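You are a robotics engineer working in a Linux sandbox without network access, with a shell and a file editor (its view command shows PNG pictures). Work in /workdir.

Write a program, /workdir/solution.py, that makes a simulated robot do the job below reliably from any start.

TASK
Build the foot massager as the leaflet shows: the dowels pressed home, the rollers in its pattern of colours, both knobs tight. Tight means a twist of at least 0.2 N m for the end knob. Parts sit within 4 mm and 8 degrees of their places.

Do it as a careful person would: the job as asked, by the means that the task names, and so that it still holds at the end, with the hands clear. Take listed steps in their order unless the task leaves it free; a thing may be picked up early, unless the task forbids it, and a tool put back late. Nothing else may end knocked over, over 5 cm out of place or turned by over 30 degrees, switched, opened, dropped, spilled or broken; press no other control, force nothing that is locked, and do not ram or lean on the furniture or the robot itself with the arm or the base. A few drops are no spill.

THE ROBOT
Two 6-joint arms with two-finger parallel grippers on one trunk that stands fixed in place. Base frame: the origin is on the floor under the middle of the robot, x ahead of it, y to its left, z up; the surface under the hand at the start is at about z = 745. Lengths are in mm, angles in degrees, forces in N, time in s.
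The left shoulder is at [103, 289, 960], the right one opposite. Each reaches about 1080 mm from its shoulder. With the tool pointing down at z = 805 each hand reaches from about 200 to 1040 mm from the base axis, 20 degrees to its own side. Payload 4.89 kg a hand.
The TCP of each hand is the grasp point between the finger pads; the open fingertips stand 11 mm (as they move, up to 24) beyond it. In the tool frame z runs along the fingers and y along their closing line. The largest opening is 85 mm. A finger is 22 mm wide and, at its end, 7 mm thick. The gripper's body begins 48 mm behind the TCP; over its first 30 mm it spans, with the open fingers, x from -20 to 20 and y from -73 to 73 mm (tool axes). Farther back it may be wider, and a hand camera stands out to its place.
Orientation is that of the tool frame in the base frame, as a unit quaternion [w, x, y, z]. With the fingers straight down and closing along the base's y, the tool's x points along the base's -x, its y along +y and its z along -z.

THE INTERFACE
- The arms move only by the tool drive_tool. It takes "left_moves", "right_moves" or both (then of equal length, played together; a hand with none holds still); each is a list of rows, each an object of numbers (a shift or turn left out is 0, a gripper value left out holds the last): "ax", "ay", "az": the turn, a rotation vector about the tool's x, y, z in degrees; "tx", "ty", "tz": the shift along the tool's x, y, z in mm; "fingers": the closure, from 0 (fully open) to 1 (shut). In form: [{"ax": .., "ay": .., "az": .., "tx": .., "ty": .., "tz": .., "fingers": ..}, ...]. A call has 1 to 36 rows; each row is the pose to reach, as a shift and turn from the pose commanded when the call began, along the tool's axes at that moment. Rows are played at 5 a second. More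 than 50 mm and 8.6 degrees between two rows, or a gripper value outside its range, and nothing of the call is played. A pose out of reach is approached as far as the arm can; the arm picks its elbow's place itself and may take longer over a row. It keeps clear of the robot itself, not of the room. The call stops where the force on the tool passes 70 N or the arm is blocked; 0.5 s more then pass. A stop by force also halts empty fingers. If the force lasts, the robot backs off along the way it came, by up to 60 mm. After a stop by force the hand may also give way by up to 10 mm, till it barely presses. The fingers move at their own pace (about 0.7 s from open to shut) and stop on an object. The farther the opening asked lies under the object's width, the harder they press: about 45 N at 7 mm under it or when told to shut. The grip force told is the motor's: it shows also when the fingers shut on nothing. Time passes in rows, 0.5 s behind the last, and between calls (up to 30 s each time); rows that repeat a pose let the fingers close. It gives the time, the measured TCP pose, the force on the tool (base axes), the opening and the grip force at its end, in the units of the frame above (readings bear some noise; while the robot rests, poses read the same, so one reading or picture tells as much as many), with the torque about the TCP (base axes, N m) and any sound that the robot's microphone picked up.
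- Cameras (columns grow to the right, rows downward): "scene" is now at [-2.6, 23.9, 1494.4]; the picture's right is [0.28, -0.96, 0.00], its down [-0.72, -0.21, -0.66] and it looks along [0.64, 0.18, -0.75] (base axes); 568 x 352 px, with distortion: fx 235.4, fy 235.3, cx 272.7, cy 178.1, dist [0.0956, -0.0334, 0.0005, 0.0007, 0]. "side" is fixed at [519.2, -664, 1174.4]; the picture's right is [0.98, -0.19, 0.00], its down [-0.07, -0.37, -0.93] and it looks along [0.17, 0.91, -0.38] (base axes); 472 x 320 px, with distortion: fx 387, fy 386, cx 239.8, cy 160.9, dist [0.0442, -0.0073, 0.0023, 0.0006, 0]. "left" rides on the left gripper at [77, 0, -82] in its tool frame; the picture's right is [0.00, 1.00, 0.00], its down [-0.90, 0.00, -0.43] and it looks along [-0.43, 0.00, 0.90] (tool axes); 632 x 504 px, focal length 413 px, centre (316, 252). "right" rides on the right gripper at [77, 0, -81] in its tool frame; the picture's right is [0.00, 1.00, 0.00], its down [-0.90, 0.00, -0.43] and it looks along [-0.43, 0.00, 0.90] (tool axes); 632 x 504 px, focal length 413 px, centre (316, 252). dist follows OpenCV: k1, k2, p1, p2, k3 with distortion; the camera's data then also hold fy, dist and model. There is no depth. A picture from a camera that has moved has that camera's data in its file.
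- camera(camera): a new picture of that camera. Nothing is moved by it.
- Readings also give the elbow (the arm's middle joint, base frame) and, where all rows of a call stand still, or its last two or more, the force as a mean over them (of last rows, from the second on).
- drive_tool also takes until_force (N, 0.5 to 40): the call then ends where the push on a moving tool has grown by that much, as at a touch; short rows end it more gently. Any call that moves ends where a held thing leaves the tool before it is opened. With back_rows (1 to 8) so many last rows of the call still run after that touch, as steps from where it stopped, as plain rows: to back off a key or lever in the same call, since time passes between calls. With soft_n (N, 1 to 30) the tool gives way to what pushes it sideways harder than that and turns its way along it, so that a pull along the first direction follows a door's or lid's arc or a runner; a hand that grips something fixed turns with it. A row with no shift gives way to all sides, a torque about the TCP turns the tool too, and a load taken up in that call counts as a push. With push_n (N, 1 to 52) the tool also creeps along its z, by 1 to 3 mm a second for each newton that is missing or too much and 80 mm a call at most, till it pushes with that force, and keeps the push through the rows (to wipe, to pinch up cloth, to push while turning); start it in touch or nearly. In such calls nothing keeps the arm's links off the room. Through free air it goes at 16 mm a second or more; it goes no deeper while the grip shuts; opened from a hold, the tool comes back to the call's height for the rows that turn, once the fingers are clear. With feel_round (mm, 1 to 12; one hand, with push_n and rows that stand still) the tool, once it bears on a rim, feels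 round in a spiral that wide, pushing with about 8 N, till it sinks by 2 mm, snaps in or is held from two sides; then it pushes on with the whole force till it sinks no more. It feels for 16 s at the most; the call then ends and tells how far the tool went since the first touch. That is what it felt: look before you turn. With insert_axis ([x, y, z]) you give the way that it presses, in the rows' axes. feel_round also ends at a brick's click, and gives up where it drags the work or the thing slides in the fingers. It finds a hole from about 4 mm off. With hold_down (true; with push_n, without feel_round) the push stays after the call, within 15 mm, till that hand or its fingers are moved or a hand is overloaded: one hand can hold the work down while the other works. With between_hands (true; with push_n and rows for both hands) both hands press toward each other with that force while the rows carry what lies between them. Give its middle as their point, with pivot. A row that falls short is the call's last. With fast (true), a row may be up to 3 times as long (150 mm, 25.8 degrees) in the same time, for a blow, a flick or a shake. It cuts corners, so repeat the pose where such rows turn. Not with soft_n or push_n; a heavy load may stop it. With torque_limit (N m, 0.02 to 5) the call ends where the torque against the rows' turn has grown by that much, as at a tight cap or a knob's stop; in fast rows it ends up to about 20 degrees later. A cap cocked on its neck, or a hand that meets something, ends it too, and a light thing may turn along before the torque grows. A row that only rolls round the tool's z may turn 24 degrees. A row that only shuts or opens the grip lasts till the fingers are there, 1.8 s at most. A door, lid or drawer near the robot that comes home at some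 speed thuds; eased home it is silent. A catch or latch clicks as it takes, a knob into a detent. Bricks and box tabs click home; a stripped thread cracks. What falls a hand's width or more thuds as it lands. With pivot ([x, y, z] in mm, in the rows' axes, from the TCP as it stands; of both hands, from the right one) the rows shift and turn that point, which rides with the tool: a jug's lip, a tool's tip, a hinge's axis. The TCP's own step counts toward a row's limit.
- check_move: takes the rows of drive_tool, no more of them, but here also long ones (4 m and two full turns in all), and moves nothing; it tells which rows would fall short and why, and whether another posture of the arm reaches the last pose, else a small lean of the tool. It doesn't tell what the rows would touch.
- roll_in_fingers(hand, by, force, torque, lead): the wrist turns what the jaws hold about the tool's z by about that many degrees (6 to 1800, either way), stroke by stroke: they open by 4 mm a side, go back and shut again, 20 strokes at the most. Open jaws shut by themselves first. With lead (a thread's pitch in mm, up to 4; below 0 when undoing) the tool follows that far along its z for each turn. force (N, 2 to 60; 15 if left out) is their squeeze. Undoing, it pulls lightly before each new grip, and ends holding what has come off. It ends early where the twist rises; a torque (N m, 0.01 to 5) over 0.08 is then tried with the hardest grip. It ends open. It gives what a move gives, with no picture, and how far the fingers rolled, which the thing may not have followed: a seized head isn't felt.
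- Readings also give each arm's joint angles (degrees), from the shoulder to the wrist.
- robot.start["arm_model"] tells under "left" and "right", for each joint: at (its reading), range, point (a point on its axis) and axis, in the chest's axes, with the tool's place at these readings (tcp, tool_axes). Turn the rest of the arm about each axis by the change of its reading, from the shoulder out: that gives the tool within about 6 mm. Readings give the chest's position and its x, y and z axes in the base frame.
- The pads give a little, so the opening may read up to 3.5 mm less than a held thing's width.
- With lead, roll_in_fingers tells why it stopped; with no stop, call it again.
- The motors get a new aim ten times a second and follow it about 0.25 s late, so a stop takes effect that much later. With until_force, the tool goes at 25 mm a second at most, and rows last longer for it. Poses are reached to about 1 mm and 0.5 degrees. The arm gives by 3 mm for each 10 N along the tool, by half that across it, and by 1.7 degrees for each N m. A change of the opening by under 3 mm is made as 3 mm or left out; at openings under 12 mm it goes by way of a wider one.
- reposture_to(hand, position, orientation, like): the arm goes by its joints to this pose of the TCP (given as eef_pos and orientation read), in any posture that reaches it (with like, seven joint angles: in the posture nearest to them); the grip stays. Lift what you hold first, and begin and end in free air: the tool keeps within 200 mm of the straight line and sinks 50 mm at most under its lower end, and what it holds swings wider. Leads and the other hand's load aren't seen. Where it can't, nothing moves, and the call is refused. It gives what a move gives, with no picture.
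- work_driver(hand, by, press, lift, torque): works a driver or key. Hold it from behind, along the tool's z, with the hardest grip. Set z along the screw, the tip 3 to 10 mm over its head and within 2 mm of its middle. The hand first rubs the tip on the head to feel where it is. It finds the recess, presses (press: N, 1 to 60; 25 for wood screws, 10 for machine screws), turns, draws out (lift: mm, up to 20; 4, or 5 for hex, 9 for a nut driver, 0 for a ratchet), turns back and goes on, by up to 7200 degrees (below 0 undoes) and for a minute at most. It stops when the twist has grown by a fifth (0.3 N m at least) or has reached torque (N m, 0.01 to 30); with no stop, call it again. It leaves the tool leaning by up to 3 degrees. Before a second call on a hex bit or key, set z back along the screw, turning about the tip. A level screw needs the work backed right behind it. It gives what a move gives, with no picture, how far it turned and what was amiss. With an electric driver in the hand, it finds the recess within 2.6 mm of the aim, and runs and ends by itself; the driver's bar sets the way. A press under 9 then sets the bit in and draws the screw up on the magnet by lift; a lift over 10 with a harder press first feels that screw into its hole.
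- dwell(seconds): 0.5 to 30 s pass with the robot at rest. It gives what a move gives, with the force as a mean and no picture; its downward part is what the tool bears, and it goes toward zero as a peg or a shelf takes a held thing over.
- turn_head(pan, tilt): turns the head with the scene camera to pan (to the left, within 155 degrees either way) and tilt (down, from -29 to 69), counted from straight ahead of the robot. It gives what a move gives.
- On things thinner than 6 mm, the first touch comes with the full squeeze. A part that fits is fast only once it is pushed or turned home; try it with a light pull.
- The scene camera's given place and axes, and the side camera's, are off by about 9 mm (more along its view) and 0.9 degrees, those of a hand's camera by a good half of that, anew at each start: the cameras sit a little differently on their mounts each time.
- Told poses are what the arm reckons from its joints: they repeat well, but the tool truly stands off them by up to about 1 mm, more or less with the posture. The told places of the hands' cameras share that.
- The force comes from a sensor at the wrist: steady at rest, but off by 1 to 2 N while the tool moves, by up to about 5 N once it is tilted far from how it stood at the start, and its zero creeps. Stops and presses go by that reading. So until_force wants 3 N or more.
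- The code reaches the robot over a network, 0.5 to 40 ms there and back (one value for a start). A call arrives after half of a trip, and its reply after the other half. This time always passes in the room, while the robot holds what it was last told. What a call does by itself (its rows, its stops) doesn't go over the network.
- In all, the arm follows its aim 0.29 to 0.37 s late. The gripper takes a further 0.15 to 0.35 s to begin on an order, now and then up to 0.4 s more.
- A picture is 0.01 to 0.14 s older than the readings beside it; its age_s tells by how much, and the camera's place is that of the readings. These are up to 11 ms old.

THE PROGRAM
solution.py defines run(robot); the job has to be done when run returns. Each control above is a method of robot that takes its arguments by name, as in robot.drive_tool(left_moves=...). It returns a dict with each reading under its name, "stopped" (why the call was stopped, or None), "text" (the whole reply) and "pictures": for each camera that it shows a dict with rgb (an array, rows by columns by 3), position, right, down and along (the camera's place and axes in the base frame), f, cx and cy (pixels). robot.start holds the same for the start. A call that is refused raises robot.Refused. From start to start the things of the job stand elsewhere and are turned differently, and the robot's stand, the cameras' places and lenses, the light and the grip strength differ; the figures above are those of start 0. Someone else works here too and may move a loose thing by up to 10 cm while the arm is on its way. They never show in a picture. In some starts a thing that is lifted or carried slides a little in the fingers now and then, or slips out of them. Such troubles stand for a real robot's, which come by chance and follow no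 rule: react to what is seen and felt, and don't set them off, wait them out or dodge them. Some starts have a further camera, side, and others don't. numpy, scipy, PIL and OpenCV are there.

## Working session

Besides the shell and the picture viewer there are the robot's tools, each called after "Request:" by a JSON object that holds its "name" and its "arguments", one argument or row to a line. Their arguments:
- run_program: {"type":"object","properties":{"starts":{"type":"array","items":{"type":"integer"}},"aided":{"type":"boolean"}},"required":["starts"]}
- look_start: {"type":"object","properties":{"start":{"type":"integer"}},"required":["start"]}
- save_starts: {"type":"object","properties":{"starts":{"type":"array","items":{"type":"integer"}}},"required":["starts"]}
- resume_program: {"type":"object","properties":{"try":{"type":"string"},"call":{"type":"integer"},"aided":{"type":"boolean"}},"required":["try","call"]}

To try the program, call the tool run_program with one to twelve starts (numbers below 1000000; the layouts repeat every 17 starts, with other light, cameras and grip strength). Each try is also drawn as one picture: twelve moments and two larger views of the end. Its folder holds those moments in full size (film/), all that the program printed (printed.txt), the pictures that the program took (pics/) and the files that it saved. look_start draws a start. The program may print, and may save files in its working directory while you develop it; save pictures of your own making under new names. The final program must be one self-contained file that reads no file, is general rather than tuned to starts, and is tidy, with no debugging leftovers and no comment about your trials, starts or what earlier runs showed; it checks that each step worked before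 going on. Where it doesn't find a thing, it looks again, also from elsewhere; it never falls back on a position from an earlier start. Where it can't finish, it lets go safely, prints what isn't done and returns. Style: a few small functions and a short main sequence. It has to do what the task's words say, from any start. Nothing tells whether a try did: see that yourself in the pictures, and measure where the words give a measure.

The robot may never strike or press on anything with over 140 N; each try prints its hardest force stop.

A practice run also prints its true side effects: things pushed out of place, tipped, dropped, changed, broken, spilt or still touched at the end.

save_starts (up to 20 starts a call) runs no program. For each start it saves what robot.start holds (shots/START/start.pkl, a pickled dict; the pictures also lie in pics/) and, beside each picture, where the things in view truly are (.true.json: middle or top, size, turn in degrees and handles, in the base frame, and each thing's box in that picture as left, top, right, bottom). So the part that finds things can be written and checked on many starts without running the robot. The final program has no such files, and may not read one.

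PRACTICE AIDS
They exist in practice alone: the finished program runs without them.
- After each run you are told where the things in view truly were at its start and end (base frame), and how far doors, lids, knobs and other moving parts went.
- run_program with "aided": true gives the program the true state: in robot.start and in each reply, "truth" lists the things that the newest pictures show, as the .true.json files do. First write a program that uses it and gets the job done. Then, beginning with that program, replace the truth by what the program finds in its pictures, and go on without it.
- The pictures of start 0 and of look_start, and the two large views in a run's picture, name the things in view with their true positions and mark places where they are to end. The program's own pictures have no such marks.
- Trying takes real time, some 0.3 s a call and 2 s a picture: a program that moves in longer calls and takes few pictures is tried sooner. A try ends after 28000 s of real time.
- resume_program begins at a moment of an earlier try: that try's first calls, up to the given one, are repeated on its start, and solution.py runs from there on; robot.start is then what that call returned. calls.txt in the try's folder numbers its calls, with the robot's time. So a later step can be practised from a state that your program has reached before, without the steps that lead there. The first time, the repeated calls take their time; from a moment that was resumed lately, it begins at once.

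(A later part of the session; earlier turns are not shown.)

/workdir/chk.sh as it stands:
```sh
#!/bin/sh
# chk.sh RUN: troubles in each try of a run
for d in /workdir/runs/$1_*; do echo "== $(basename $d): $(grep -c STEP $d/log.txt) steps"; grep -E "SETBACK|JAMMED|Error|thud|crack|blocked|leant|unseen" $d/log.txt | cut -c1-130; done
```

Request:
{"name": "run_program", "arguments": {
  "starts": [213,217,219,221,222,223,224,225,226,227]
}}

```text
start 213: the program ran to its end; ended at 1361 s after 715 calls; force stops 0; side effects: none; picture: runs/054_start213/film.png
truly, at the start (base frame, mm): massager frame middle [619.0, 179.0, 827.0], turned -92.0 degrees; ribbed roller middle [663.0, 476.0, 765.0], turned -124.0 degrees; ribbed roller middle [575.0, 495.0, 765.0], turned 174.0 degrees; ribbed roller middle [621.0, -167.0, 765.0], turned 1.0 degrees; brown studded roller middle [533.0, 387.0, 760.0], turned 101.0 degrees; red studded roller middle [463.0, 182.0, 760.0], turned -150.0 degrees; brown studded roller middle [643.0, -16.0, 760.0], turned -114.0 degrees; red studded roller middle [518.0, -131.0, 760.0], turned 14.0 degrees; red studded roller middle [727.0, 412.0, 760.0], turned -11.0 degrees; brown studded roller middle [670.0, -95.0, 760.0], turned 110.0 degrees; red studded roller middle [493.0, -23.0, 760.0], turned 88.0 degrees; brown studded roller middle [628.0, 355.0, 760.0], turned 32.0 degrees; ribbed roller middle [537.0, 141.0, 765.0], turned 113.0 degrees; ribbed roller middle [730.0, -224.0, 765.0], turned 136.0 degrees; ribbed roller middle [513.0, 55.0, 765.0], turned 57.0 degrees; side rail middle [775.0, 207.0, 753.0], turned 74.0 degrees
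truly, at the end (base frame, mm): massager frame middle [628.0, 181.0, 827.0], turned -94.0 degrees; ribbed roller middle [634.0, 262.0, 861.0], turned 137.0 degrees; ribbed roller middle [622.0, 101.0, 861.0], turned 27.0 degrees; ribbed roller middle [633.0, 262.0, 821.0], turned -23.0 degrees; brown studded roller middle [626.0, 154.0, 866.0], turned 18.0 degrees; red studded roller middle [626.0, 154.0, 776.0], turned 177.0 degrees; brown studded roller middle [626.0, 154.0, 806.0], turned -118.0 degrees; red studded roller middle [626.0, 154.0, 836.0], turned 34.0 degrees; red studded roller middle [630.0, 208.0, 866.0], turned -126.0 degrees; brown studded roller middle [630.0, 208.0, 836.0], turned 164.0 degrees; red studded roller middle [630.0, 208.0, 806.0], turned 70.0 degrees; brown studded roller middle [630.0, 208.0, 776.0], turned -13.0 degrees; ribbed roller middle [622.0, 100.0, 781.0], turned 111.0 degrees; ribbed roller middle [623.0, 100.0, 821.0], turned -167.0 degrees; ribbed roller middle [633.0, 262.0, 781.0], turned 16.0 degrees; side rail middle [628.0, 181.0, 891.0], turned -93.0 degrees
Setback: a brown part slipped out of the fingers
Setback: a brown part slipped out of the fingers
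Setback: the fingers missed a ribbed part

start 217: the program ran to its end; ended at 1260 s after 692 calls; force stops 0; side effects: none; picture: runs/054_start217/film.png
truly, at the start (base frame, mm): massager frame middle [713.0, 173.0, 827.0], turned -89.0 degrees; ribbed roller middle [795.0, 165.0, 765.0], turned -146.0 degrees; ribbed roller middle [808.0, 546.0, 765.0], turned 25.0 degrees; ribbed roller middle [571.0, -127.0, 765.0], turned 27.0 degrees; brown studded roller middle [751.0, 450.0, 760.0], turned 3.0 degrees; red studded roller middle [582.0, 233.0, 760.0], turned -76.0 degrees; brown studded roller middle [677.0, -9.0, 760.0], turned -75.0 degrees; red studded roller middle [599.0, -53.0, 760.0], turned -62.0 degrees; red studded roller middle [738.0, 9.0, 760.0], turned -5.0 degrees; brown studded roller middle [638.0, 51.0, 760.0], turned -89.0 degrees; red studded roller middle [921.0, 196.0, 760.0], turned 158.0 degrees; brown studded roller middle [611.0, 314.0, 760.0], turned 101.0 degrees; ribbed roller middle [696.0, 357.0, 765.0], turned -142.0 degrees; ribbed roller middle [735.0, -82.0, 765.0], turned -157.0 degrees; ribbed roller middle [565.0, 25.0, 765.0], turned 15.0 degrees; side rail middle [877.0, 386.0, 753.0], turned 76.0 degrees
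truly, at the end (base frame, mm): massager frame middle [713.0, 173.0, 827.0], turned -90.0 degrees; ribbed roller middle [713.0, 254.0, 821.0], turned -79.0 degrees; ribbed roller middle [713.0, 92.0, 861.0], turned -115.0 degrees; ribbed roller middle [713.0, 254.0, 861.0], turned -3.0 degrees; brown studded roller middle [714.0, 146.0, 866.0], turned -26.0 degrees; red studded roller middle [714.0, 146.0, 776.0], turned -117.0 degrees; brown studded roller middle [713.0, 200.0, 836.0], turned -90.0 degrees; red studded roller middle [714.0, 146.0, 836.0], turned -92.0 degrees; red studded roller middle [713.0, 200.0, 806.0], turned -26.0 degrees; brown studded roller middle [713.0, 200.0, 776.0], turned -120.0 degrees; red studded roller middle [713.0, 200.0, 866.0], turned 126.0 degrees; brown studded roller middle [714.0, 146.0, 806.0], turned 68.0 degrees; ribbed roller middle [713.0, 254.0, 781.0], turned 168.0 degrees; ribbed roller middle [714.0, 92.0, 821.0], turned 48.0 degrees; ribbed roller middle [714.0, 92.0, 781.0], turned -14.0 degrees; side rail middle [713.0, 173.0, 891.0], turned -90.0 degrees
Setback: a brown part slipped out of the fingers
Setback: a ribbed part slipped out of the fingers

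start 219: the program ran to its end; ended at 1323 s after 692 calls; force stops 0; side effects: none; picture: runs/054_start219/film.png
truly, at the start (base frame, mm): massager frame middle [746.0, 152.0, 827.0], turned 107.0 degrees; ribbed roller middle [617.0, 63.0, 765.0], turned 157.0 degrees; ribbed roller middle [643.0, 200.0, 765.0], turned -95.0 degrees; ribbed roller middle [578.0, -111.0, 765.0], turned -120.0 degrees; brown studded roller middle [624.0, 306.0, 760.0], turned -178.0 degrees; red studded roller middle [581.0, 389.0, 760.0], turned 139.0 degrees; brown studded roller middle [669.0, -10.0, 760.0], turned -50.0 degrees; red studded roller middle [740.0, -64.0, 760.0], turned 156.0 degrees; red studded roller middle [563.0, 222.0, 760.0], turned -172.0 degrees; brown studded roller middle [802.0, -198.0, 760.0], turned -87.0 degrees; red studded roller middle [857.0, 31.0, 760.0], turned 2.0 degrees; brown studded roller middle [729.0, 401.0, 760.0], turned -116.0 degrees; ribbed roller middle [735.0, 478.0, 765.0], turned 128.0 degrees; ribbed roller middle [558.0, -3.0, 765.0], turned 111.0 degrees; ribbed roller middle [893.0, -227.0, 765.0], turned 34.0 degrees; side rail middle [922.0, 164.0, 753.0], turned -90.0 degrees
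truly, at the end (base frame, mm): massager frame middle [749.0, 154.0, 827.0], turned 107.0 degrees; ribbed roller middle [773.0, 76.0, 861.0], turned -180.0 degrees; ribbed roller middle [725.0, 231.0, 781.0], turned -112.0 degrees; ribbed roller middle [725.0, 231.0, 821.0], turned -133.0 degrees; brown studded roller middle [757.0, 128.0, 806.0], turned 157.0 degrees; red studded roller middle [757.0, 128.0, 836.0], turned 85.0 degrees; brown studded roller middle [741.0, 179.0, 776.0], turned -37.0 degrees; red studded roller middle [741.0, 180.0, 806.0], turned 166.0 degrees; red studded roller middle [757.0, 128.0, 776.0], turned 170.0 degrees; brown studded roller middle [757.0, 128.0, 866.0], turned -9.0 degrees; red studded roller middle [741.0, 179.0, 866.0], turned -23.0 degrees; brown studded roller middle [741.0, 179.0, 836.0], turned 139.0 degrees; ribbed roller middle [725.0, 231.0, 861.0], turned 27.0 degrees; ribbed roller middle [773.0, 77.0, 781.0], turned 149.0 degrees; ribbed roller middle [773.0, 77.0, 821.0], turned 117.0 degrees; side rail middle [749.0, 154.0, 891.0], turned -72.0 degrees
Setback: a brown part slipped out of the fingers
Setback: a ribbed part slipped out of the fingers

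start 221: the program ran to its end; ended at 1311 s after 714 calls; force stops 0; side effects: none; picture: runs/054_start221/film.png
truly, at the start (base frame, mm): massager frame middle [680.0, 165.0, 827.0], turned -90.0 degrees; ribbed roller middle [554.0, 96.0, 765.0], turned -57.0 degrees; ribbed roller middle [883.0, 184.0, 765.0], turned -158.0 degrees; ribbed roller middle [618.0, -5.0, 765.0], turned -3.0 degrees; brown studded roller middle [608.0, 498.0, 760.0], turned -134.0 degrees; red studded roller middle [513.0, 244.0, 760.0], turned 142.0 degrees; brown studded roller middle [592.0, -176.0, 760.0], turned 179.0 degrees; red studded roller middle [895.0, -115.0, 760.0], turned 80.0 degrees; red studded roller middle [588.0, 334.0, 760.0], turned 95.0 degrees; brown studded roller middle [639.0, -114.0, 760.0], turned 4.0 degrees; red studded roller middle [552.0, -93.0, 760.0], turned -72.0 degrees; brown studded roller middle [788.0, 448.0, 760.0], turned -118.0 degrees; ribbed roller middle [675.0, 421.0, 765.0], turned -11.0 degrees; ribbed roller middle [705.0, -34.0, 765.0], turned -117.0 degrees; ribbed roller middle [751.0, 176.0, 765.0], turned -105.0 degrees; side rail middle [815.0, 245.0, 753.0], turned -90.0 degrees
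truly, at the end (base frame, mm): massager frame middle [687.0, 164.0, 827.0], turned -87.0 degrees; ribbed roller middle [683.0, 245.0, 781.0], turned -118.0 degrees; ribbed roller middle [683.0, 245.0, 861.0], turned 134.0 degrees; ribbed roller middle [691.0, 83.0, 781.0], turned -42.0 degrees; brown studded roller middle [690.0, 137.0, 866.0], turned 120.0 degrees; red studded roller middle [689.0, 137.0, 776.0], turned 81.0 degrees; brown studded roller middle [690.0, 137.0, 806.0], turned -173.0 degrees; red studded roller middle [686.0, 191.0, 866.0], turned 111.0 degrees; red studded roller middle [686.0, 191.0, 806.0], turned 57.0 degrees; brown studded roller middle [686.0, 191.0, 776.0], turned -4.0 degrees; red studded roller middle [690.0, 137.0, 836.0], turned -105.0 degrees; brown studded roller middle [686.0, 191.0, 836.0], turned 165.0 degrees; ribbed roller middle [691.0, 83.0, 821.0], turned -73.0 degrees; ribbed roller middle [683.0, 245.0, 821.0], turned -155.0 degrees; ribbed roller middle [691.0, 83.0, 861.0], turned -18.0 degrees; side rail middle [687.0, 164.0, 891.0], turned -87.0 degrees
Setback: the fingers missed a ribbed part

start 222: the program ran to its end; ended at 1116 s after 596 calls; force stops 0; side effects: none; picture: runs/054_start222/film.png
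truly, at the start (base frame, mm): massager frame middle [673.0, -333.0, 827.0], turned -135.0 degrees; ribbed roller middle [501.0, -399.0, 765.0], turned 156.0 degrees; ribbed roller middle [991.0, -174.0, 765.0], turned -24.0 degrees; ribbed roller middle [748.0, -352.0, 765.0], turned 35.0 degrees; brown studded roller middle [908.0, -102.0, 760.0], turned 21.0 degrees; red studded roller middle [753.0, -174.0, 760.0], turned -93.0 degrees; brown studded roller middle [573.0, -239.0, 760.0], turned -79.0 degrees; red studded roller middle [552.0, -500.0, 760.0], turned 59.0 degrees; red studded roller middle [822.0, -297.0, 760.0], turned -31.0 degrees; brown studded roller middle [382.0, -511.0, 760.0], turned -164.0 degrees; red studded roller middle [351.0, -594.0, 760.0], turned -101.0 degrees; brown studded roller middle [658.0, -224.0, 760.0], turned 32.0 degrees; ribbed roller middle [904.0, -208.0, 765.0], turned 129.0 degrees; ribbed roller middle [395.0, -431.0, 765.0], turned -30.0 degrees; ribbed roller middle [489.0, -617.0, 765.0], turned -35.0 degrees; side rail middle [911.0, -345.0, 753.0], turned -140.0 degrees
truly, at the end (base frame, mm): massager frame middle [672.0, -333.0, 827.0], turned -137.0 degrees; ribbed roller middle [731.0, -277.0, 781.0], turned 170.0 degrees; ribbed roller middle [612.0, -389.0, 861.0], turned -22.0 degrees; ribbed roller middle [613.0, -388.0, 821.0], turned -62.0 degrees; brown studded roller middle [652.0, -351.0, 866.0], turned 21.0 degrees; red studded roller middle [691.0, -314.0, 806.0], turned -97.0 degrees; brown studded roller middle [653.0, -351.0, 806.0], turned -69.0 degrees; red studded roller middle [652.0, -351.0, 836.0], turned 103.0 degrees; red studded roller middle [653.0, -352.0, 776.0],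 turned -41.0 degrees; brown studded roller middle [691.0, -314.0, 836.0], turned -90.0 degrees; red studded roller middle [691.0, -314.0, 866.0], turned -42.0 degrees; brown studded roller middle [691.0, -314.0, 776.0], turned 35.0 degrees; ribbed roller middle [731.0, -277.0, 821.0], turned 121.0 degrees; ribbed roller middle [731.0, -277.0, 861.0], turned 13.0 degrees; ribbed roller middle [613.0, -388.0, 781.0], turned 38.0 degrees; side rail middle [671.0, -333.0, 891.0], turned -136.0 degrees

start 223: the program ran to its end; ended at 1299 s after 676 calls; force stops 0; side effects: none; picture: runs/054_start223/film.png
truly, at the start (base frame, mm): massager frame middle [781.0, 204.0, 827.0], turned -89.0 degrees; ribbed roller middle [659.0, 349.0, 765.0], turned 117.0 degrees; ribbed roller middle [715.0, 603.0, 765.0], turned -2.0 degrees; ribbed roller middle [843.0, -49.0, 765.0], turned -134.0 degrees; brown studded roller middle [714.0, 540.0, 760.0], turned 81.0 degrees; red studded roller middle [828.0, 435.0, 760.0], turned 114.0 degrees; brown studded roller middle [928.0, 125.0, 760.0], turned -41.0 degrees; red studded roller middle [709.0, 4.0, 760.0], turned 168.0 degrees; red studded roller middle [755.0, 414.0, 760.0], turned -148.0 degrees; brown studded roller middle [730.0, -142.0, 760.0], turned -152.0 degrees; red studded roller middle [673.0, 200.0, 760.0], turned 44.0 degrees; brown studded roller middle [632.0, 460.0, 760.0], turned -13.0 degrees; ribbed roller middle [829.0, 529.0, 765.0], turned 136.0 degrees; ribbed roller middle [674.0, 136.0, 765.0], turned -178.0 degrees; ribbed roller middle [638.0, 13.0, 765.0], turned 98.0 degrees; side rail middle [908.0, 282.0, 753.0], turned 59.0 degrees
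truly, at the end (base frame, mm): massager frame middle [782.0, 209.0, 827.0], turned -89.0 degrees; ribbed roller middle [785.0, 128.0, 781.0], turned 54.0 degrees; ribbed roller middle [784.0, 128.0, 861.0], turned -165.0 degrees; ribbed roller middle [780.0, 290.0, 861.0], turned -162.0 degrees; brown studded roller middle [781.0, 236.0, 836.0], turned 32.0 degrees; red studded roller middle [783.0, 182.0, 836.0], turned 46.0 degrees; brown studded roller middle [783.0, 182.0, 866.0], turned -53.0 degrees; red studded roller middle [781.0, 235.0, 806.0], turned 145.0 degrees; red studded roller middle [781.0, 235.0, 866.0], turned 152.0 degrees; brown studded roller middle [783.0, 182.0, 806.0], turned -169.0 degrees; red studded roller middle [783.0, 181.0, 776.0], turned 35.0 degrees; brown studded roller middle [781.0, 236.0, 776.0], turned -68.0 degrees; ribbed roller middle [785.0, 128.0, 821.0], turned 14.0 degrees; ribbed roller middle [780.0, 289.0, 781.0], turned 127.0 degrees; ribbed roller middle [780.0, 290.0, 821.0], turned 72.0 degrees; side rail middle [782.0, 209.0, 891.0], turned -89.0 degrees
Setback: the fingers missed a red part
Setback: a rail part slipped out of the fingers

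start 224: the program ran to its end; ended at 1276 s after 643 calls; force stops 0; side effects: none; picture: runs/054_start224/film.png
truly, at the start (base frame, mm): massager frame middle [755.0, 146.0, 827.0], turned -93.0 degrees; ribbed roller middle [766.0, 306.0, 765.0], turned -163.0 degrees; ribbed roller middle [846.0, 282.0, 765.0], turned -105.0 degrees; ribbed roller middle [725.0, -32.0, 765.0], turned -123.0 degrees; brown studded roller middle [759.0, 399.0, 760.0], turned 57.0 degrees; red studded roller middle [628.0, -36.0, 760.0], turned 74.0 degrees; brown studded roller middle [938.0, -15.0, 760.0], turned -18.0 degrees; red studded roller middle [645.0, -124.0, 760.0], turned 105.0 degrees; red studded roller middle [985.0, 150.0, 760.0], turned -100.0 degrees; brown studded roller middle [789.0, -155.0, 760.0], turned 162.0 degrees; red studded roller middle [723.0, -129.0, 760.0], turned -152.0 degrees; brown studded roller middle [743.0, 522.0, 760.0], turned -55.0 degrees; ribbed roller middle [687.0, 314.0, 765.0], turned -45.0 degrees; ribbed roller middle [660.0, 242.0, 765.0], turned 114.0 degrees; ribbed roller middle [797.0, -6.0, 765.0], turned -180.0 degrees; side rail middle [915.0, 195.0, 753.0], turned -90.0 degrees
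truly, at the end (base frame, mm): massager frame middle [760.0, 146.0, 827.0], turned -93.0 degrees; ribbed roller middle [764.0, 228.0, 861.0], turned 101.0 degrees; ribbed roller middle [757.0, 65.0, 781.0], turned -168.0 degrees; ribbed roller middle [764.0, 228.0, 821.0], turned -153.0 degrees; brown studded roller middle [761.0, 173.0, 776.0], turned 10.0 degrees; red studded roller middle [759.0, 120.0, 776.0], turned 64.0 degrees; brown studded roller middle [762.0, 173.0, 836.0], turned 15.0 degrees; red studded roller middle [761.0, 173.0, 806.0], turned 86.0 degrees; red studded roller middle [762.0, 174.0, 866.0], turned -147.0 degrees; brown studded roller middle [759.0, 120.0, 806.0], turned -159.0 degrees; red studded roller middle [759.0, 120.0, 836.0], turned -106.0 degrees; brown studded roller middle [759.0, 120.0, 866.0], turned 87.0 degrees; ribbed roller middle [756.0, 65.0, 821.0], turned -121.0 degrees; ribbed roller middle [764.0, 228.0, 781.0], turned 41.0 degrees; ribbed roller middle [757.0, 66.0, 861.0], turned 135.0 degrees; side rail middle [760.0, 147.0, 891.0], turned -92.0 degrees
Setback: the fingers missed a brown part

start 225: the program ran to its end; ended at 1494 s after 714 calls; force stops 0; side effects: none; picture: runs/054_start225/film.png
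truly, at the start (base frame, mm): massager frame middle [780.0, 115.0, 827.0], turned -90.0 degrees; ribbed roller middle [694.0, 307.0, 765.0], turned 61.0 degrees; ribbed roller middle [816.0, 391.0, 765.0], turned -178.0 degrees; ribbed roller middle [875.0, 49.0, 765.0], turned -178.0 degrees; brown studded roller middle [791.0, 472.0, 760.0], turned -125.0 degrees; red studded roller middle [845.0, 110.0, 760.0], turned -98.0 degrees; brown studded roller middle [637.0, -88.0, 760.0], turned -99.0 degrees; red studded roller middle [955.0, -129.0, 760.0], turned -25.0 degrees; red studded roller middle [686.0, 83.0, 760.0], turned -72.0 degrees; brown studded roller middle [887.0, -22.0, 760.0], turned -114.0 degrees; red studded roller middle [633.0, 177.0, 760.0], turned 147.0 degrees; brown studded roller middle [704.0, 175.0, 760.0], turned -96.0 degrees; ribbed roller middle [898.0, 370.0, 765.0], turned 66.0 degrees; ribbed roller middle [725.0, -142.0, 765.0], turned 160.0 degrees; ribbed roller middle [780.0, 277.0, 765.0], turned -72.0 degrees; side rail middle [920.0, 196.0, 753.0], turned -90.0 degrees
truly, at the end (base frame, mm): massager frame middle [792.0, 116.0, 827.0], turned -81.0 degrees; ribbed roller middle [805.0, 36.0, 781.0], turned 14.0 degrees; ribbed roller middle [805.0, 36.0, 821.0], turned 103.0 degrees; ribbed roller middle [779.0, 196.0, 861.0], turned 13.0 degrees; brown studded roller middle [797.0, 90.0, 866.0], turned 91.0 degrees; red studded roller middle [797.0, 90.0, 836.0], turned 53.0 degrees; brown studded roller middle [797.0, 89.0, 806.0], turned -118.0 degrees; red studded roller middle [788.0, 143.0, 866.0], turned 26.0 degrees; red studded roller middle [796.0, 89.0, 776.0], turned -89.0 degrees; brown studded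 roller middle [788.0, 143.0, 836.0], turned -69.0 degrees; red studded roller middle [788.0, 143.0, 806.0], turned 151.0 degrees; brown studded roller middle [787.0, 143.0, 776.0], turned -102.0 degrees; ribbed roller middle [779.0, 196.0, 821.0], turned 21.0 degrees; ribbed roller middle [805.0, 36.0, 861.0], turned -164.0 degrees; ribbed roller middle [779.0, 196.0, 781.0], turned -104.0 degrees; side rail middle [792.0, 116.0, 891.0], turned -80.0 degrees
Setback: a ribbed part slipped out of the fingers
Setback: a ribbed part slipped out of the fingers

start 226: the program ran to its end; ended at 1211 s after 638 calls; force stops 0; side effects: none; picture: runs/054_start226/film.png
truly, at the start (base frame, mm): massager frame middle [716.0, 205.0, 827.0], turned -91.0 degrees; ribbed roller middle [677.0, 419.0, 765.0], turned -65.0 degrees; ribbed roller middle [949.0, 462.0, 765.0], turned 104.0 degrees; ribbed roller middle [581.0, 166.0, 765.0], turned 100.0 degrees; brown studded roller middle [586.0, 342.0, 760.0], turned 149.0 degrees; red studded roller middle [662.0, 541.0, 760.0], turned -30.0 degrees; brown studded roller middle [606.0, -112.0, 760.0], turned 77.0 degrees; red studded roller middle [881.0, -85.0, 760.0], turned -27.0 degrees; red studded roller middle [643.0, 124.0, 760.0], turned 97.0 degrees; brown studded roller middle [834.0, -171.0, 760.0], turned 117.0 degrees; red studded roller middle [683.0, -115.0, 760.0], turned -131.0 degrees; brown studded roller middle [576.0, -37.0, 760.0], turned -2.0 degrees; ribbed roller middle [863.0, 403.0, 765.0], turned 13.0 degrees; ribbed roller middle [652.0, 43.0, 765.0], turned 18.0 degrees; ribbed roller middle [996.0, -114.0, 765.0], turned 52.0 degrees; side rail middle [879.0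, 137.0, 753.0], turned -102.0 degrees
truly, at the end (base frame, mm): massager frame middle [719.0, 203.0, 827.0], turned -91.0 degrees; ribbed roller middle [720.0, 284.0, 821.0], turned -9.0 degrees; ribbed roller middle [720.0, 284.0, 861.0], turned 134.0 degrees; ribbed roller middle [720.0, 284.0, 781.0], turned 168.0 degrees; brown studded roller middle [719.0, 230.0, 776.0], turned 104.0 degrees; red studded roller middle [719.0, 230.0, 866.0], turned -177.0 degrees; brown studded roller middle [719.0, 230.0, 836.0], turned 59.0 degrees; red studded roller middle [719.0, 176.0, 836.0], turned 28.0 degrees; red studded roller middle [719.0, 176.0, 776.0], turned 64.0 degrees; brown studded roller middle [719.0, 176.0, 866.0], turned 165.0 degrees; red studded roller middle [719.0, 230.0, 806.0], turned -159.0 degrees; brown studded roller middle [719.0, 176.0, 806.0], turned -19.0 degrees; ribbed roller middle [718.0, 123.0, 821.0], turned -64.0 degrees; ribbed roller middle [717.0, 123.0, 781.0], turned -26.0 degrees; ribbed roller middle [718.0, 123.0, 861.0], turned 100.0 degrees; side rail middle [719.0, 203.0, 891.0], turned 90.0 degrees

start 227: the program ran to its end; ended at 1188 s after 591 calls; force stops 0; side effects: none; picture: runs/054_start227/film.png
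truly, at the start (base frame, mm): massager frame middle [797.0, 170.0, 827.0], turned -79.0 degrees; ribbed roller middle [666.0, 396.0, 765.0], turned 161.0 degrees; ribbed roller middle [891.0, 96.0, 765.0], turned -89.0 degrees; ribbed roller middle [609.0, -89.0, 765.0], turned -21.0 degrees; brown studded roller middle [857.0, 486.0, 760.0], turned -128.0 degrees; red studded roller middle [707.0, 294.0, 760.0], turned 111.0 degrees; brown studded roller middle [727.0, -157.0, 760.0], turned -173.0 degrees; red studded roller middle [753.0, -6.0, 760.0], turned -161.0 degrees; red studded roller middle [729.0, 497.0, 760.0], turned 140.0 degrees; brown studded roller middle [928.0, -152.0, 760.0], turned -180.0 degrees; red studded roller middle [818.0, -110.0, 760.0], turned 34.0 degrees; brown studded roller middle [657.0, 99.0, 760.0], turned -158.0 degrees; ribbed roller middle [929.0, 378.0, 765.0], turned -95.0 degrees; ribbed roller middle [821.0, -32.0, 765.0], turned -159.0 degrees; ribbed roller middle [648.0, -189.0, 765.0], turned 42.0 degrees; side rail middle [963.0, 181.0, 753.0], turned 90.0 degrees
truly, at the end (base frame, mm): massager frame middle [798.0, 169.0, 827.0], turned -80.0 degrees; ribbed roller middle [783.0, 249.0, 781.0], turned 86.0 degrees; ribbed roller middle [813.0, 89.0, 861.0], turned -170.0 degrees; ribbed roller middle [813.0, 89.0, 781.0], turned -25.0 degrees; brown studded roller middle [794.0, 196.0, 836.0], turned -121.0 degrees; red studded roller middle [804.0, 142.0, 776.0], turned 63.0 degrees; brown studded roller middle [804.0, 142.0, 806.0], turned -168.0 degrees; red studded roller middle [794.0, 195.0, 806.0], turned -176.0 degrees; red studded roller middle [804.0, 143.0, 836.0], turned 18.0 degrees;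 brown studded roller middle [804.0, 143.0, 866.0], turned -124.0 degrees; red studded roller middle [794.0, 196.0, 866.0], turned 27.0 degrees; brown studded roller middle [793.0, 195.0, 776.0], turned -164.0 degrees; ribbed roller middle [783.0, 249.0, 821.0], turned -152.0 degrees; ribbed roller middle [784.0, 249.0, 861.0], turned 178.0 degrees; ribbed roller middle [813.0, 89.0, 821.0], turned 30.0 degrees; side rail middle [799.0, 169.0, 891.0], turned -80.0 degrees
```

```bash
cd /workdir; ./chk.sh 054; cat t90.py
```

```text
== 054_start213: 19 steps
SETBACK 162 a brown part slipped out of the fingers
   ! 272 442 drive_tool thud stopped in row 4 (left hand): the held thing left the tool; the commanded pose is now the measured on
SETBACK 272 a brown part slipped out of the fingers
SETBACK 456 the fingers missed a ribbed part
== 054_start217: 19 steps
   ! 285 461 drive_tool thud stopped in row 5 (left hand): the held thing left the tool; the commanded pose is now the measured on
SETBACK 285 a brown part slipped out of the fingers
SETBACK 392 a ribbed part slipped out of the fingers
== 054_start219: 19 steps
SETBACK 233 a brown part slipped out of the fingers
   ! 367 621 drive_tool thud stopped in row 6 (left hand): the held thing left the tool; the commanded pose is now the measured on
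SETBACK 367 a ribbed part slipped out of the fingers
== 054_start221: 19 steps
SETBACK 439 the fingers missed a ribbed part
== 054_start222: 19 steps
== 054_start223: 19 steps
SETBACK 206 the fingers missed a red part
   ! 376 632 drive_tool thud 
SETBACK 487 a rail part slipped out of the fingers
== 054_start224: 19 steps
SETBACK 163 the fingers missed a brown part
== 054_start225: 19 steps
   ! 384 694 drive_tool thud stopped in row 6 (left hand): the held thing left the tool; the commanded pose is now the measured on
SETBACK 384 a ribbed part slipped out of the fingers
   ! 454 839 drive_tool thud stopped in row 5 (left hand): the held thing left the tool; the commanded pose is now the measured on
SETBACK 454 a ribbed part slipped out of the fingers
== 054_start226: 19 steps
== 054_start227: 19 steps
import re,glob,sys,numpy as np
for d in sorted(sum((glob.glob(f'runs/{r}_*') for r in sys.argv[1:]),[])):
    L=open(d+'/log.txt').read(); out=[]
    for s in L.split('STEP ')[1:]:
        kind=s.split()[0]; o=[]
        seen=[float(x) for x in re.findall(r' seen ([\d.]+)',s)]; fr=[float(x) for x in re.findall(r' frame ([\d.]+)',s)]; on=[float(x) for x in re.findall(r' on ([\d.]+)',s)]
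        if seen and min(seen)<.62: o.append(f'seen{min(seen)}')
        if fr and min(fr)<.56: o.append(f'frame{min(fr)}')
        if on and on[-1]<.62: o.append(f'on{on[-1]}')
        if on[:-1] and 'SETBACK' in s: o.append(f'absent{on[:-1]}')
        n=s.count(' try ')
        if n>2: o.append(f'try{n}')
        if 'relay' in s: o.append('relay')
        p=[float(x) for x in re.findall(r'pinch ([\d.]+)',s)]
        if p and (min(p)<10.5 or max(p)>13.5) or kind=='rail' and len(p)!=4 and int(d[5:8])>47: o.append(f'pinch{p}')
        if o: out.append(kind+':'+','.join(o))
    print(d[5:],' '.join(out))
```

```bash
cd /workdir; python3 t90.py 054; for d in runs/054_*; do echo $d $(grep -E "^  turn" $d/log.txt | grep -E "turn 28" | sed 's/.*\] \[\(.*\)\] \([0-9.]*\) \(.*\)/\1 \3;/' | awk '{print $3,$4}') $(grep -c snap $d/log.txt) $(grep -c upright $d/log.txt); done; grep -B6 "fingers missed" runs/054_*/log.txt | cut -c1-170 | grep -E "seen|gap|pick"; awk '/STEP rail/,/STEP knob/' runs/054_start223/log.txt | cut -c1-150
```

```text
054_start213 dowel:try3 dowel:try3 brown:absent[0.02] brown:absent[0.2] ribbed:frame0.54,absent[0.04]
054_start217 brown:absent[0.29] ribbed:absent[0.03]
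054_start219 brown:absent[0.18] ribbed:absent[0.18]
054_start221 dowel:try3 brown:try12 red:try6 red:on0.57 ribbed:absent[0.19]
054_start222 dowel:try3 dowel:try3
054_start223 dowel:try4 red:absent[0.24] rail:frame0.09,absent[0.07]
054_start224 dowel:try3 brown:absent[0.2] brown:seen0.61
054_start225 ribbed:frame0.51,absent[0.11] ribbed:seen0.61,absent[0.16],relay knob:relay
054_start226 dowel:try3 dowel:try3 knob:relay knob:relay
054_start227 dowel:try3
runs/054_start213 -0.06 True; -0.03 True; 13 0
runs/054_start217 -0.16 True; -0.34 True; 2 0
runs/054_start219 -0.31 True; -0.16 True; 2 0
runs/054_start221 -0.21 True; -0.21 True; 7 0
runs/054_start222 -0.33 True; -0.03 True; 18 0
runs/054_start223 0. True; -0.13 True; 19 0
runs/054_start224 -0.21 True; -0.22 True; 7 0
runs/054_start225 -0.21 True; -0.13 True; 9 0
runs/054_start226 -0.08 True; 0.01 True; 23 0
runs/054_start227 -0.03 True; -0.26 True; 18 0
runs/054_start213/log.txt- pick ribbed 0 [663.11 475.93 745.  ] left [ 75. -21.]
runs/054_start213/log.txt-  seen 0.99 [-0.78 -0.2   0.  ]
runs/054_start213/log.txt-  gap 0.0 [-0.  -0.1 -0.4  0.  -0.2 -0.3]
runs/054_start221/log.txt- pick ribbed 0 [673.83 421.5  745.  ] left [16. -0.]
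runs/054_start221/log.txt-  seen 1.0 [-0.45 -1.19  0.  ]
runs/054_start221/log.txt-  gap 0.0 [-0.7 -0.6 -0.7  0.   0.2 -0. ]
runs/054_start223/log.txt- pick red 0 [754.63 412.92 745.  ] left [15. -0.]
runs/054_start223/log.txt-  seen 0.87 [0.54 0.36 0.  ]
runs/054_start223/log.txt-  gap 0.0 [ 0.1 -0.4  0.5 -0.2  0.1 -0.1]
runs/054_start224/log.txt- pick brown 0 [758.19 400.45 745.  ] left [30. -7.]
runs/054_start224/log.txt-  seen 0.81 [-0.07 -1.12  0.  ]
runs/054_start224/log.txt-  gap 0.0 [ 0.5  0.3  0.1 -0.  -0.1 -0.2]
STEP rail [  0.   0. 138.] call 450 t 768.0
  frame 0.74 [-1.2 -2.6 -0.7 -2.4] truth None
  pinch 12.1 [-0.6 -1.1 -0.1]
  pinch 11.5 [-0.6 -0.7  0.3]
  pinch 11.5 [-0.2 -1.3  0.1]
  pinch 12.1 [-0.3 -1.   0. ]
 cost 19.0
 pick rail 0 [907.68 281.42 745.  ] left [59. -0.]
  seen 1.0 [0.67 0.49 0.  ]
  gap 53.9 [ 0.3 -0.7  0.5 -0.3 -0.1  0. ]
   ! 487 832 drive_tool None stopped in row 5 (left hand): the held thing left the tool; the commanded pose is now the measured one
SETBACK 487 a rail part slipped out of the fingers
  planks [(array([911.04, 279.67, 744.72]), np.float64(0.4)), (array([779.99, 207.33, 744.99]), np.float64(0.85))]
  survey {'rail': 1, 'stand': 1, 'knob': 2}
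  frame 0.09 [-0.9 -0.7  0.4  1.8] truth None
  frame 0.61 [ 0.5  0.1 -0.6 -0.2] truth None
  on 0.07 [-0.52  0.99 -0.38]
 cost 29.0
 pick rail 0 [910.75 279.4  745.  ] left [61. -7.]
  seen 1.0 [1.2 0.2 0. ]
  gap 53.9 [ 0.3  0.1 -0.1  0.1  0.  -0.2]
  grip rail 0.83 [ 0.2  0.  -0.7 -0.  -0.3  0.1]
  grip rail 0.8 [ 0.2  0.  -0.7 -0.1 -0.4  0.2]
  grip rail 0.82 [ 0.3 -0.1 -0.8 -0.1 -0.6  0.1]
  grip rail 0.85 [ 0.3 -0.  -0.8 -0.1 -0.5  0.1]
  frame 0.74 [-0.2 -0.7  0.8  0.1] truth None
 put [-88.  -7.] at [780.66 207.66 883.22]
  try True [ 0.6  0.6  1.9 -0.  -0.4 -0. ] z 140.1 [-0.7 -1.2 -0.5]
  try True [ 0.2  0.2  1.9 -0.  -0.4  0.1] z 140.1 [-1.8 -1.1  7.4]
  frame 1.0 [ 0.1 -0.1 -1.3  0.1] truth None
  on 1.0 [ 0.   -0.03 -0.1 ]
STEP knob [ 81.   0. 154.] call 542 t 931.7
```

View /workdir/runs/054_start225/film.png

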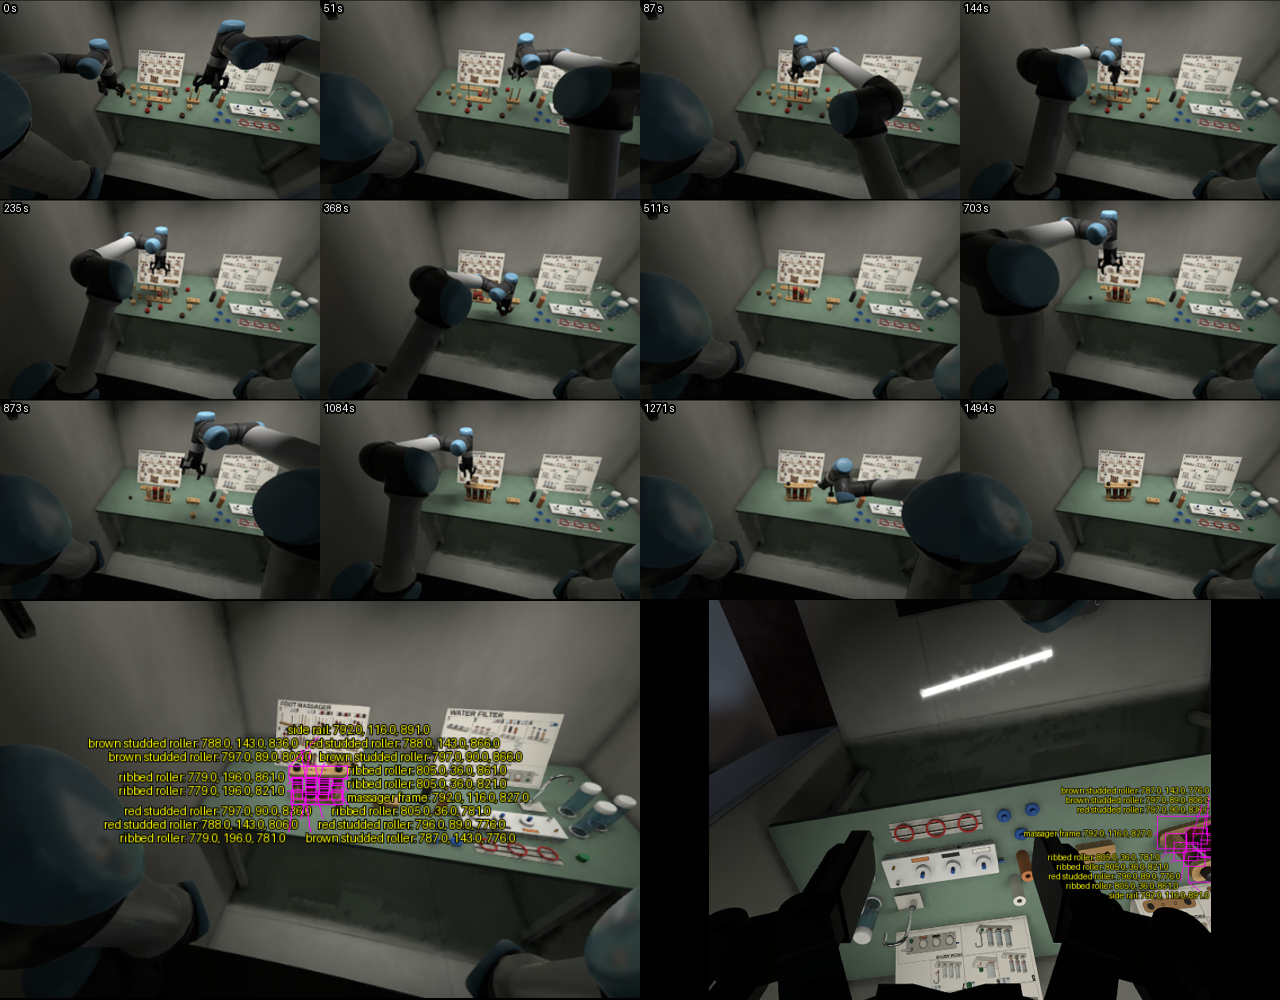

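```bash
cd /workdir && grep -E "^  turn 28" runs/054_*/log.txt | cut -c10-150 | head -8; awk '/STEP ribbed/{n++} n==6' runs/054_start223/log.txt | head -14 | cut -c1-140; echo; awk '/STEP/{n++} n>=1 && n<=5' runs/054_start221/log.txt | grep -v "grip\|press" | cut -c1-120; grep -n " frame " runs/054_start225/log.txt | awk '{ $1=$1; print }' | sed 's/truth None//' | tr '\n' ';' | cut -c1-2500
```

```text
start213/log.txt:  turn 28 [623.  261.4 927.8] 12 [-0.4 -0.1  1.5] [-0.3   0.01 -0.06] 28.4 True
start213/log.txt:  turn 28 [622.1  99.7 925.2] 22 [-0.4  0.   2.5] [ 0.14 -0.07 -0.03] 28.9 True
start217/log.txt:  turn 28 [712.8 254.7 925.8] 8 [-0.1  1.   2.4] [-0.24  0.05 -0.16] 28.3 True
start217/log.txt:  turn 28 [713.1  92.4 927.3] 8 [0.4 0.4 0.1] [ 0.08 -0.15 -0.34] 28.3 True
start219/log.txt:  turn 28 [723.  231.6 925.7] 9 [-0.2  1.   0.7] [ 0.04  0.04 -0.31] 28.8 True
start219/log.txt:  turn 28 [772.3  77.3 927.1] 7 [1.5 1.6 0.1] [-0.15  0.18 -0.16] 28.8 True
start221/log.txt:  turn 28 [681.2 245.5 925.7] 8 [-1.6  0.4  1. ] [-0.04 -0.18 -0.21] 28.4 True
start221/log.txt:  turn 28 [691.   83.  924.7] 20 [0.  0.5 1.1] [-0.1  -0.03 -0.21] 28.4 True
STEP ribbed [-81.   0.  96.] call 433 t 732.0
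 cost 45.0
 pick ribbed 0 [714.72 601.68 745.  ] left [ 90. -21.]
  seen 0.89 [-0.2   0.72  0.  ]
  gap 38.8 [ 0.5  0.5 -1.2  0.1  0.1 -0.1]
  grip ribbed 0.85 [ 1.8  0.1 -0.6 -0.1  1.3 -0. ]
  frame 0.76 [ 0.  -0.5  0.3  0.4] truth None
 put [-73. -21.] at [783.63 125.01 840.12]
  try False [-0.   0.3  0.1  0.1  0.   0. ] z 95.3 [-2.5 -1.5  6. ]
  frame 0.59 [2.4 2.8 2.4 2.1] truth None
  on 0.78 [ 0.01 -0.08  0.63]
STEP rail [  0.   0. 138.] call 450 t 768.0
  frame 0.74 [-1.2 -2.6 -0.7 -2.4] truth None
  pinch 12.1 [-0.6 -1.1 -0.1]

STEP dowel [27.  0.  7.] call 0 t 0
  calib 2 9 [-7.2  1.5 -3.8] [-0.1 -0.8 -0.4 -0.6  0.2  0.3 -0.2  3.3 -2.   0.   3.  -1.7  0.1] 0.96 [131 167]
  calib 2 7 [0.2 8.9 8.8] [ 0.3 -0.4  0.1 -0.3 -0.2 -0.1  0.8 -4.6 -0.6  0.1 -2.1 -0.7  0.1] 0.95 [165 201]
  planks [(array([679.86, 165.58, 745.25]), np.float64(0.93)), (array([814.45, 245.37, 745.05]), np.float64(0.56))]
  survey {'rail': 1, 'stand': 1, 'dowel': 2, 'red': 4, 'ribbed': 6, 'brown': 4, 'knob': 2}
 cost 18.0
 pick dowel 0 [811.07 -20.65 749.  ] right [32. -7.]
  seen 0.85 [0.95 0.33 0.  ]
  gap 12.1 [-0.5 -0.6 -0.1 -0.2  0.2 -0.1]
  frame 0.85 [-0.6 -0.8  0.6 -0. ] truth None
 put [45. -7.] at [680.7  191.98 752.89]
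  gauge -1.0 [0.2 0.6 2.3]
  try True [ 0.1 -0.4  3.4 -0.3  0.2  0.2] z 11.3 [-1.1 -1.  11.4]
  try True [ 0.8 -0.2  3.3 -0.1 -0.3 -0.3] z 11.2 [-0.9 -1.1 21.3]
   ! 48 78 drive_tool snap 
  try False [ 1.6 -0.1 -1.9 -0.  -0.4  0.2] z 6.0 [-0.3 -1.3 23.1]
  frame 0.83 [-0.5  0.  -0.2  0.2] truth None
  on 0.81 [ 0.13  0.2  -1.18]
  touch [ 0.33 -0.32 -1.33] [-0.7  0.5  1.2]
  frame 0.88 [ 0.7  1.3 -0.8  0. ] truth None
  pinch 12.1 [-0.2  0.3  0.1]
  pinch 12.1 [0.4 0.4 0.1]
STEP dowel [-27.   0.   7.] call 89 t 143.2
 cost 17.0
 pick dowel 0 [812.9  -74.51 749.  ] right [17. -0.]
  seen 0.81 [ 0.78 -0.5   0.  ]
  gap 12.1 [ 1.6 -1.6 -0.4 -0.4 -0.4 -0.2]
  frame 0.88 [ 0.1 -1.2  0.5 -0.1] truth None
 put [45. -0.] at [680.57 138.23 752.44]
  gauge -0.4 [-0.5 -0.1  1.5]
  try True [ 0.6 -0.2  3.9  0.1 -0.1 -0.1] z 11.3 [-1.7 -1.1 12.3]
  try False [ 1.4 -0.7  0.6 -0.6 -0.2 -0.2] z 8.1 [-1.3 -0.4 16.7]
  frame 0.86 [-0.  -0.2  0.4  0. ] truth None
  on 0.85 [ 0.58  1.01 -0.68]
  touch [0.5  0.32 1.23] [-0.5 -0.5  1.7]
   ! 125 204 drive_tool snap 
  frame 0.87 [-0.1  0.2 -0.  -0. ] truth None
  pinch 11.6 [-0.6 -0.2  0.9]
  pinch 12.1 [-0.4  0.   0.8]
STEP brown [27.  0. 16.] call 151 t 242.6
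 cost 41.0
 pick brown 0 [ 639.98 -113.54  745.  ] left [-30.  -0.]
  seen 0.77 [-2.12  0.02  0.  ]
  gap 38.8 [ 0.7  0.2  0.2  0.3 -0.2  0. ]
  frame 0.86 [-0.   1.2 -0.9  0. ] truth None
 put [-45.  -0.] at [679.36 192.11 830.98]
  try False [ 0.6 -0.4 -3.6 -0.4  0.  -0.2] z 82.4 [-0.4  0.3  0. ]
  frame 0.89 [-0.2 -0.  -0.5 -0. ] truth None
  on 0.92 [ 0.36 -0.69  0.37]
STEP red [-27.   0.  16.] call 169 t 281.1
 cost 32.0
 pick red 0 [512.61 244.41 745.  ] left [ 0. -0.]
  seen 0.77 [-0.86 -0.44  0.  ]
  gap 38.4 [-0.3  0.  -0.4  0.2 -0.1  0. ]
  frame 0.83 [ 0.2  0.   0.3 -0.1] truth None
 put [-45.  -0.] at [679.37 138.09 830.8 ]
  try False [ 0.3  0.4 -3.1  0.4 -0.1  0.2] z 82.7 [-1.   0.9 -0.1]
  frame 0.69 [ 0.1  0.1 -0.   0.2] truth None
  on 0.89 [ 1.05 -0.45  0.43]
STEP red [27.  0. 46.] call 189 t 316.3
 cost 23.0
 pick red 0 [587.68 334.44 745.  ] left [ 0. -0.]
  seen 0.87 [-0.79 -0.57  0.  ]
  gap 38.4 [ 0.2  0.2 -0.1 -0.  -0.1  0.2]
  frame 0.72 [-0.7 -0.1 -0.2 -0.1] truth None
 put [-45.  -0.] at [679.37 191.39 830.53]
  try False [-0.1  0.5 -2.9  0.4  0.1  0. ] z 82.6 [-0.5  0.3 -0.5]
  frame 0.73 [ 0.3 -0.   0.2 -0. ] truth None
  on 0.88 [ 0.39 -0.59  0.07]
11: frame 0.9 [ 0.2 -0.2 -0.4 0. ] ;17: frame 0.84 [ 0.7 -0.2 -0.7 -0.2] ;33: frame 0.89 [-1.2 0.4 0.1 0. ] ;42: frame 0.94 [ 0.9 -0.2 0.6 0.2] ;49: frame 0.77 [-0.5 0.1 -0.3 -0.1] ;63: frame 0.87 [-0.3 -0.1 -0. -0.1] ;72: frame 0.85 [ 0.3 0.1 0.3 -0.1] ;75: frame 0.91 [-0.3 0.2 -1. -0.1] ;83: frame 0.87 [ 0.1 -0.5 0.7 0. ] ;86: frame 0.79 [-0. 0.7 0.2 0.1] ;94: frame 0.82 [ 0.1 -0.4 0. -0.1] ;97: frame 0.81 [-0.5 -0.1 -0.2 0.1] ;105: frame 0.8 [ 0.5 0.5 0.5 -0. ] ;108: frame 0.8 [ 0. -0.4 -0.3 -0. ] ;116: frame 0.82 [ 0.3 0.5 -1. -0.2] ;119: frame 0.8 [ 0.5 -0.2 0.6 0.2] ;127: frame 0.83 [-0.6 -0.2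 0.5 -0. ] ;130: frame 0.83 [-0.3 -0.3 0.3 -0. ] ;138: frame 0.78 [ 0.5 0.5 -0.7 0.1] ;141: frame 0.76 [-0.2 0.5 0.5 -0.3] ;149: frame 0.79 [-0.4 -1.1 -1.1 0.5] ;152: frame 0.77 [-0.1 0.8 0.3 0.2] ;160: frame 0.76 [ 0.5 -0.6 0.7 -0.2] ;163: frame 0.74 [-0.4 0.2 -0.3 -0.2] ;171: frame 0.77 [ 0.7 -0.3 0.6 0. ] ;174: frame 0.7 [ 0.3 0.3 -0. -0.2] ;182: frame 0.81 [ 0.2 0. -0.3 0.2] ;185: frame 0.75 [-0.6 0.5 0.1 -0. ] ;193: frame 0.78 [ 0.5 -1.3 -1.1 -0.2] ;196: frame 0.63 [0.7 0.8 1.2 0.1] ;207: frame 0.51 [ 0.1 -0.3 -0.9 0. ] ;214: frame 0.87 [-0.6 0.1 0. -0.3] ;217: frame 0.84 [ 0.4 0.3 0.8 -0.1] ;233: frame 0.61 [-0.3 -0.1 -1.3 0.5] ;240: frame 0.63 [ 0.2 -0.1 0.9 -0.7] ;243: frame 0.68 [0.3 0. 0.2 0.4] ;246: frame 0.78 [-1.3 0.3 -2.8 -0.3] ;258: frame 0.69 [ 1. -0.7 2.1 0.3] ;262: frame 0.98 [-0.8 0.1 -0.5 -0.1] ;270: frame 1.0 [-0.1 0.2 -0.1 0.1] ;274: frame 0.94 [ 0.3 -1.2 -0.5 0.6] ;294: frame 0.8 [ 0.5 -9.5 1. 7.5] ;307: frame 0.84 [ 0.5 -0.2 -0.6 0. ] ;311: frame 0.96 [-0.9 -0.8 -0. 0.6] ;331: frame 0.87 [-0.3 -0.3 0.2 0.4] ;
```

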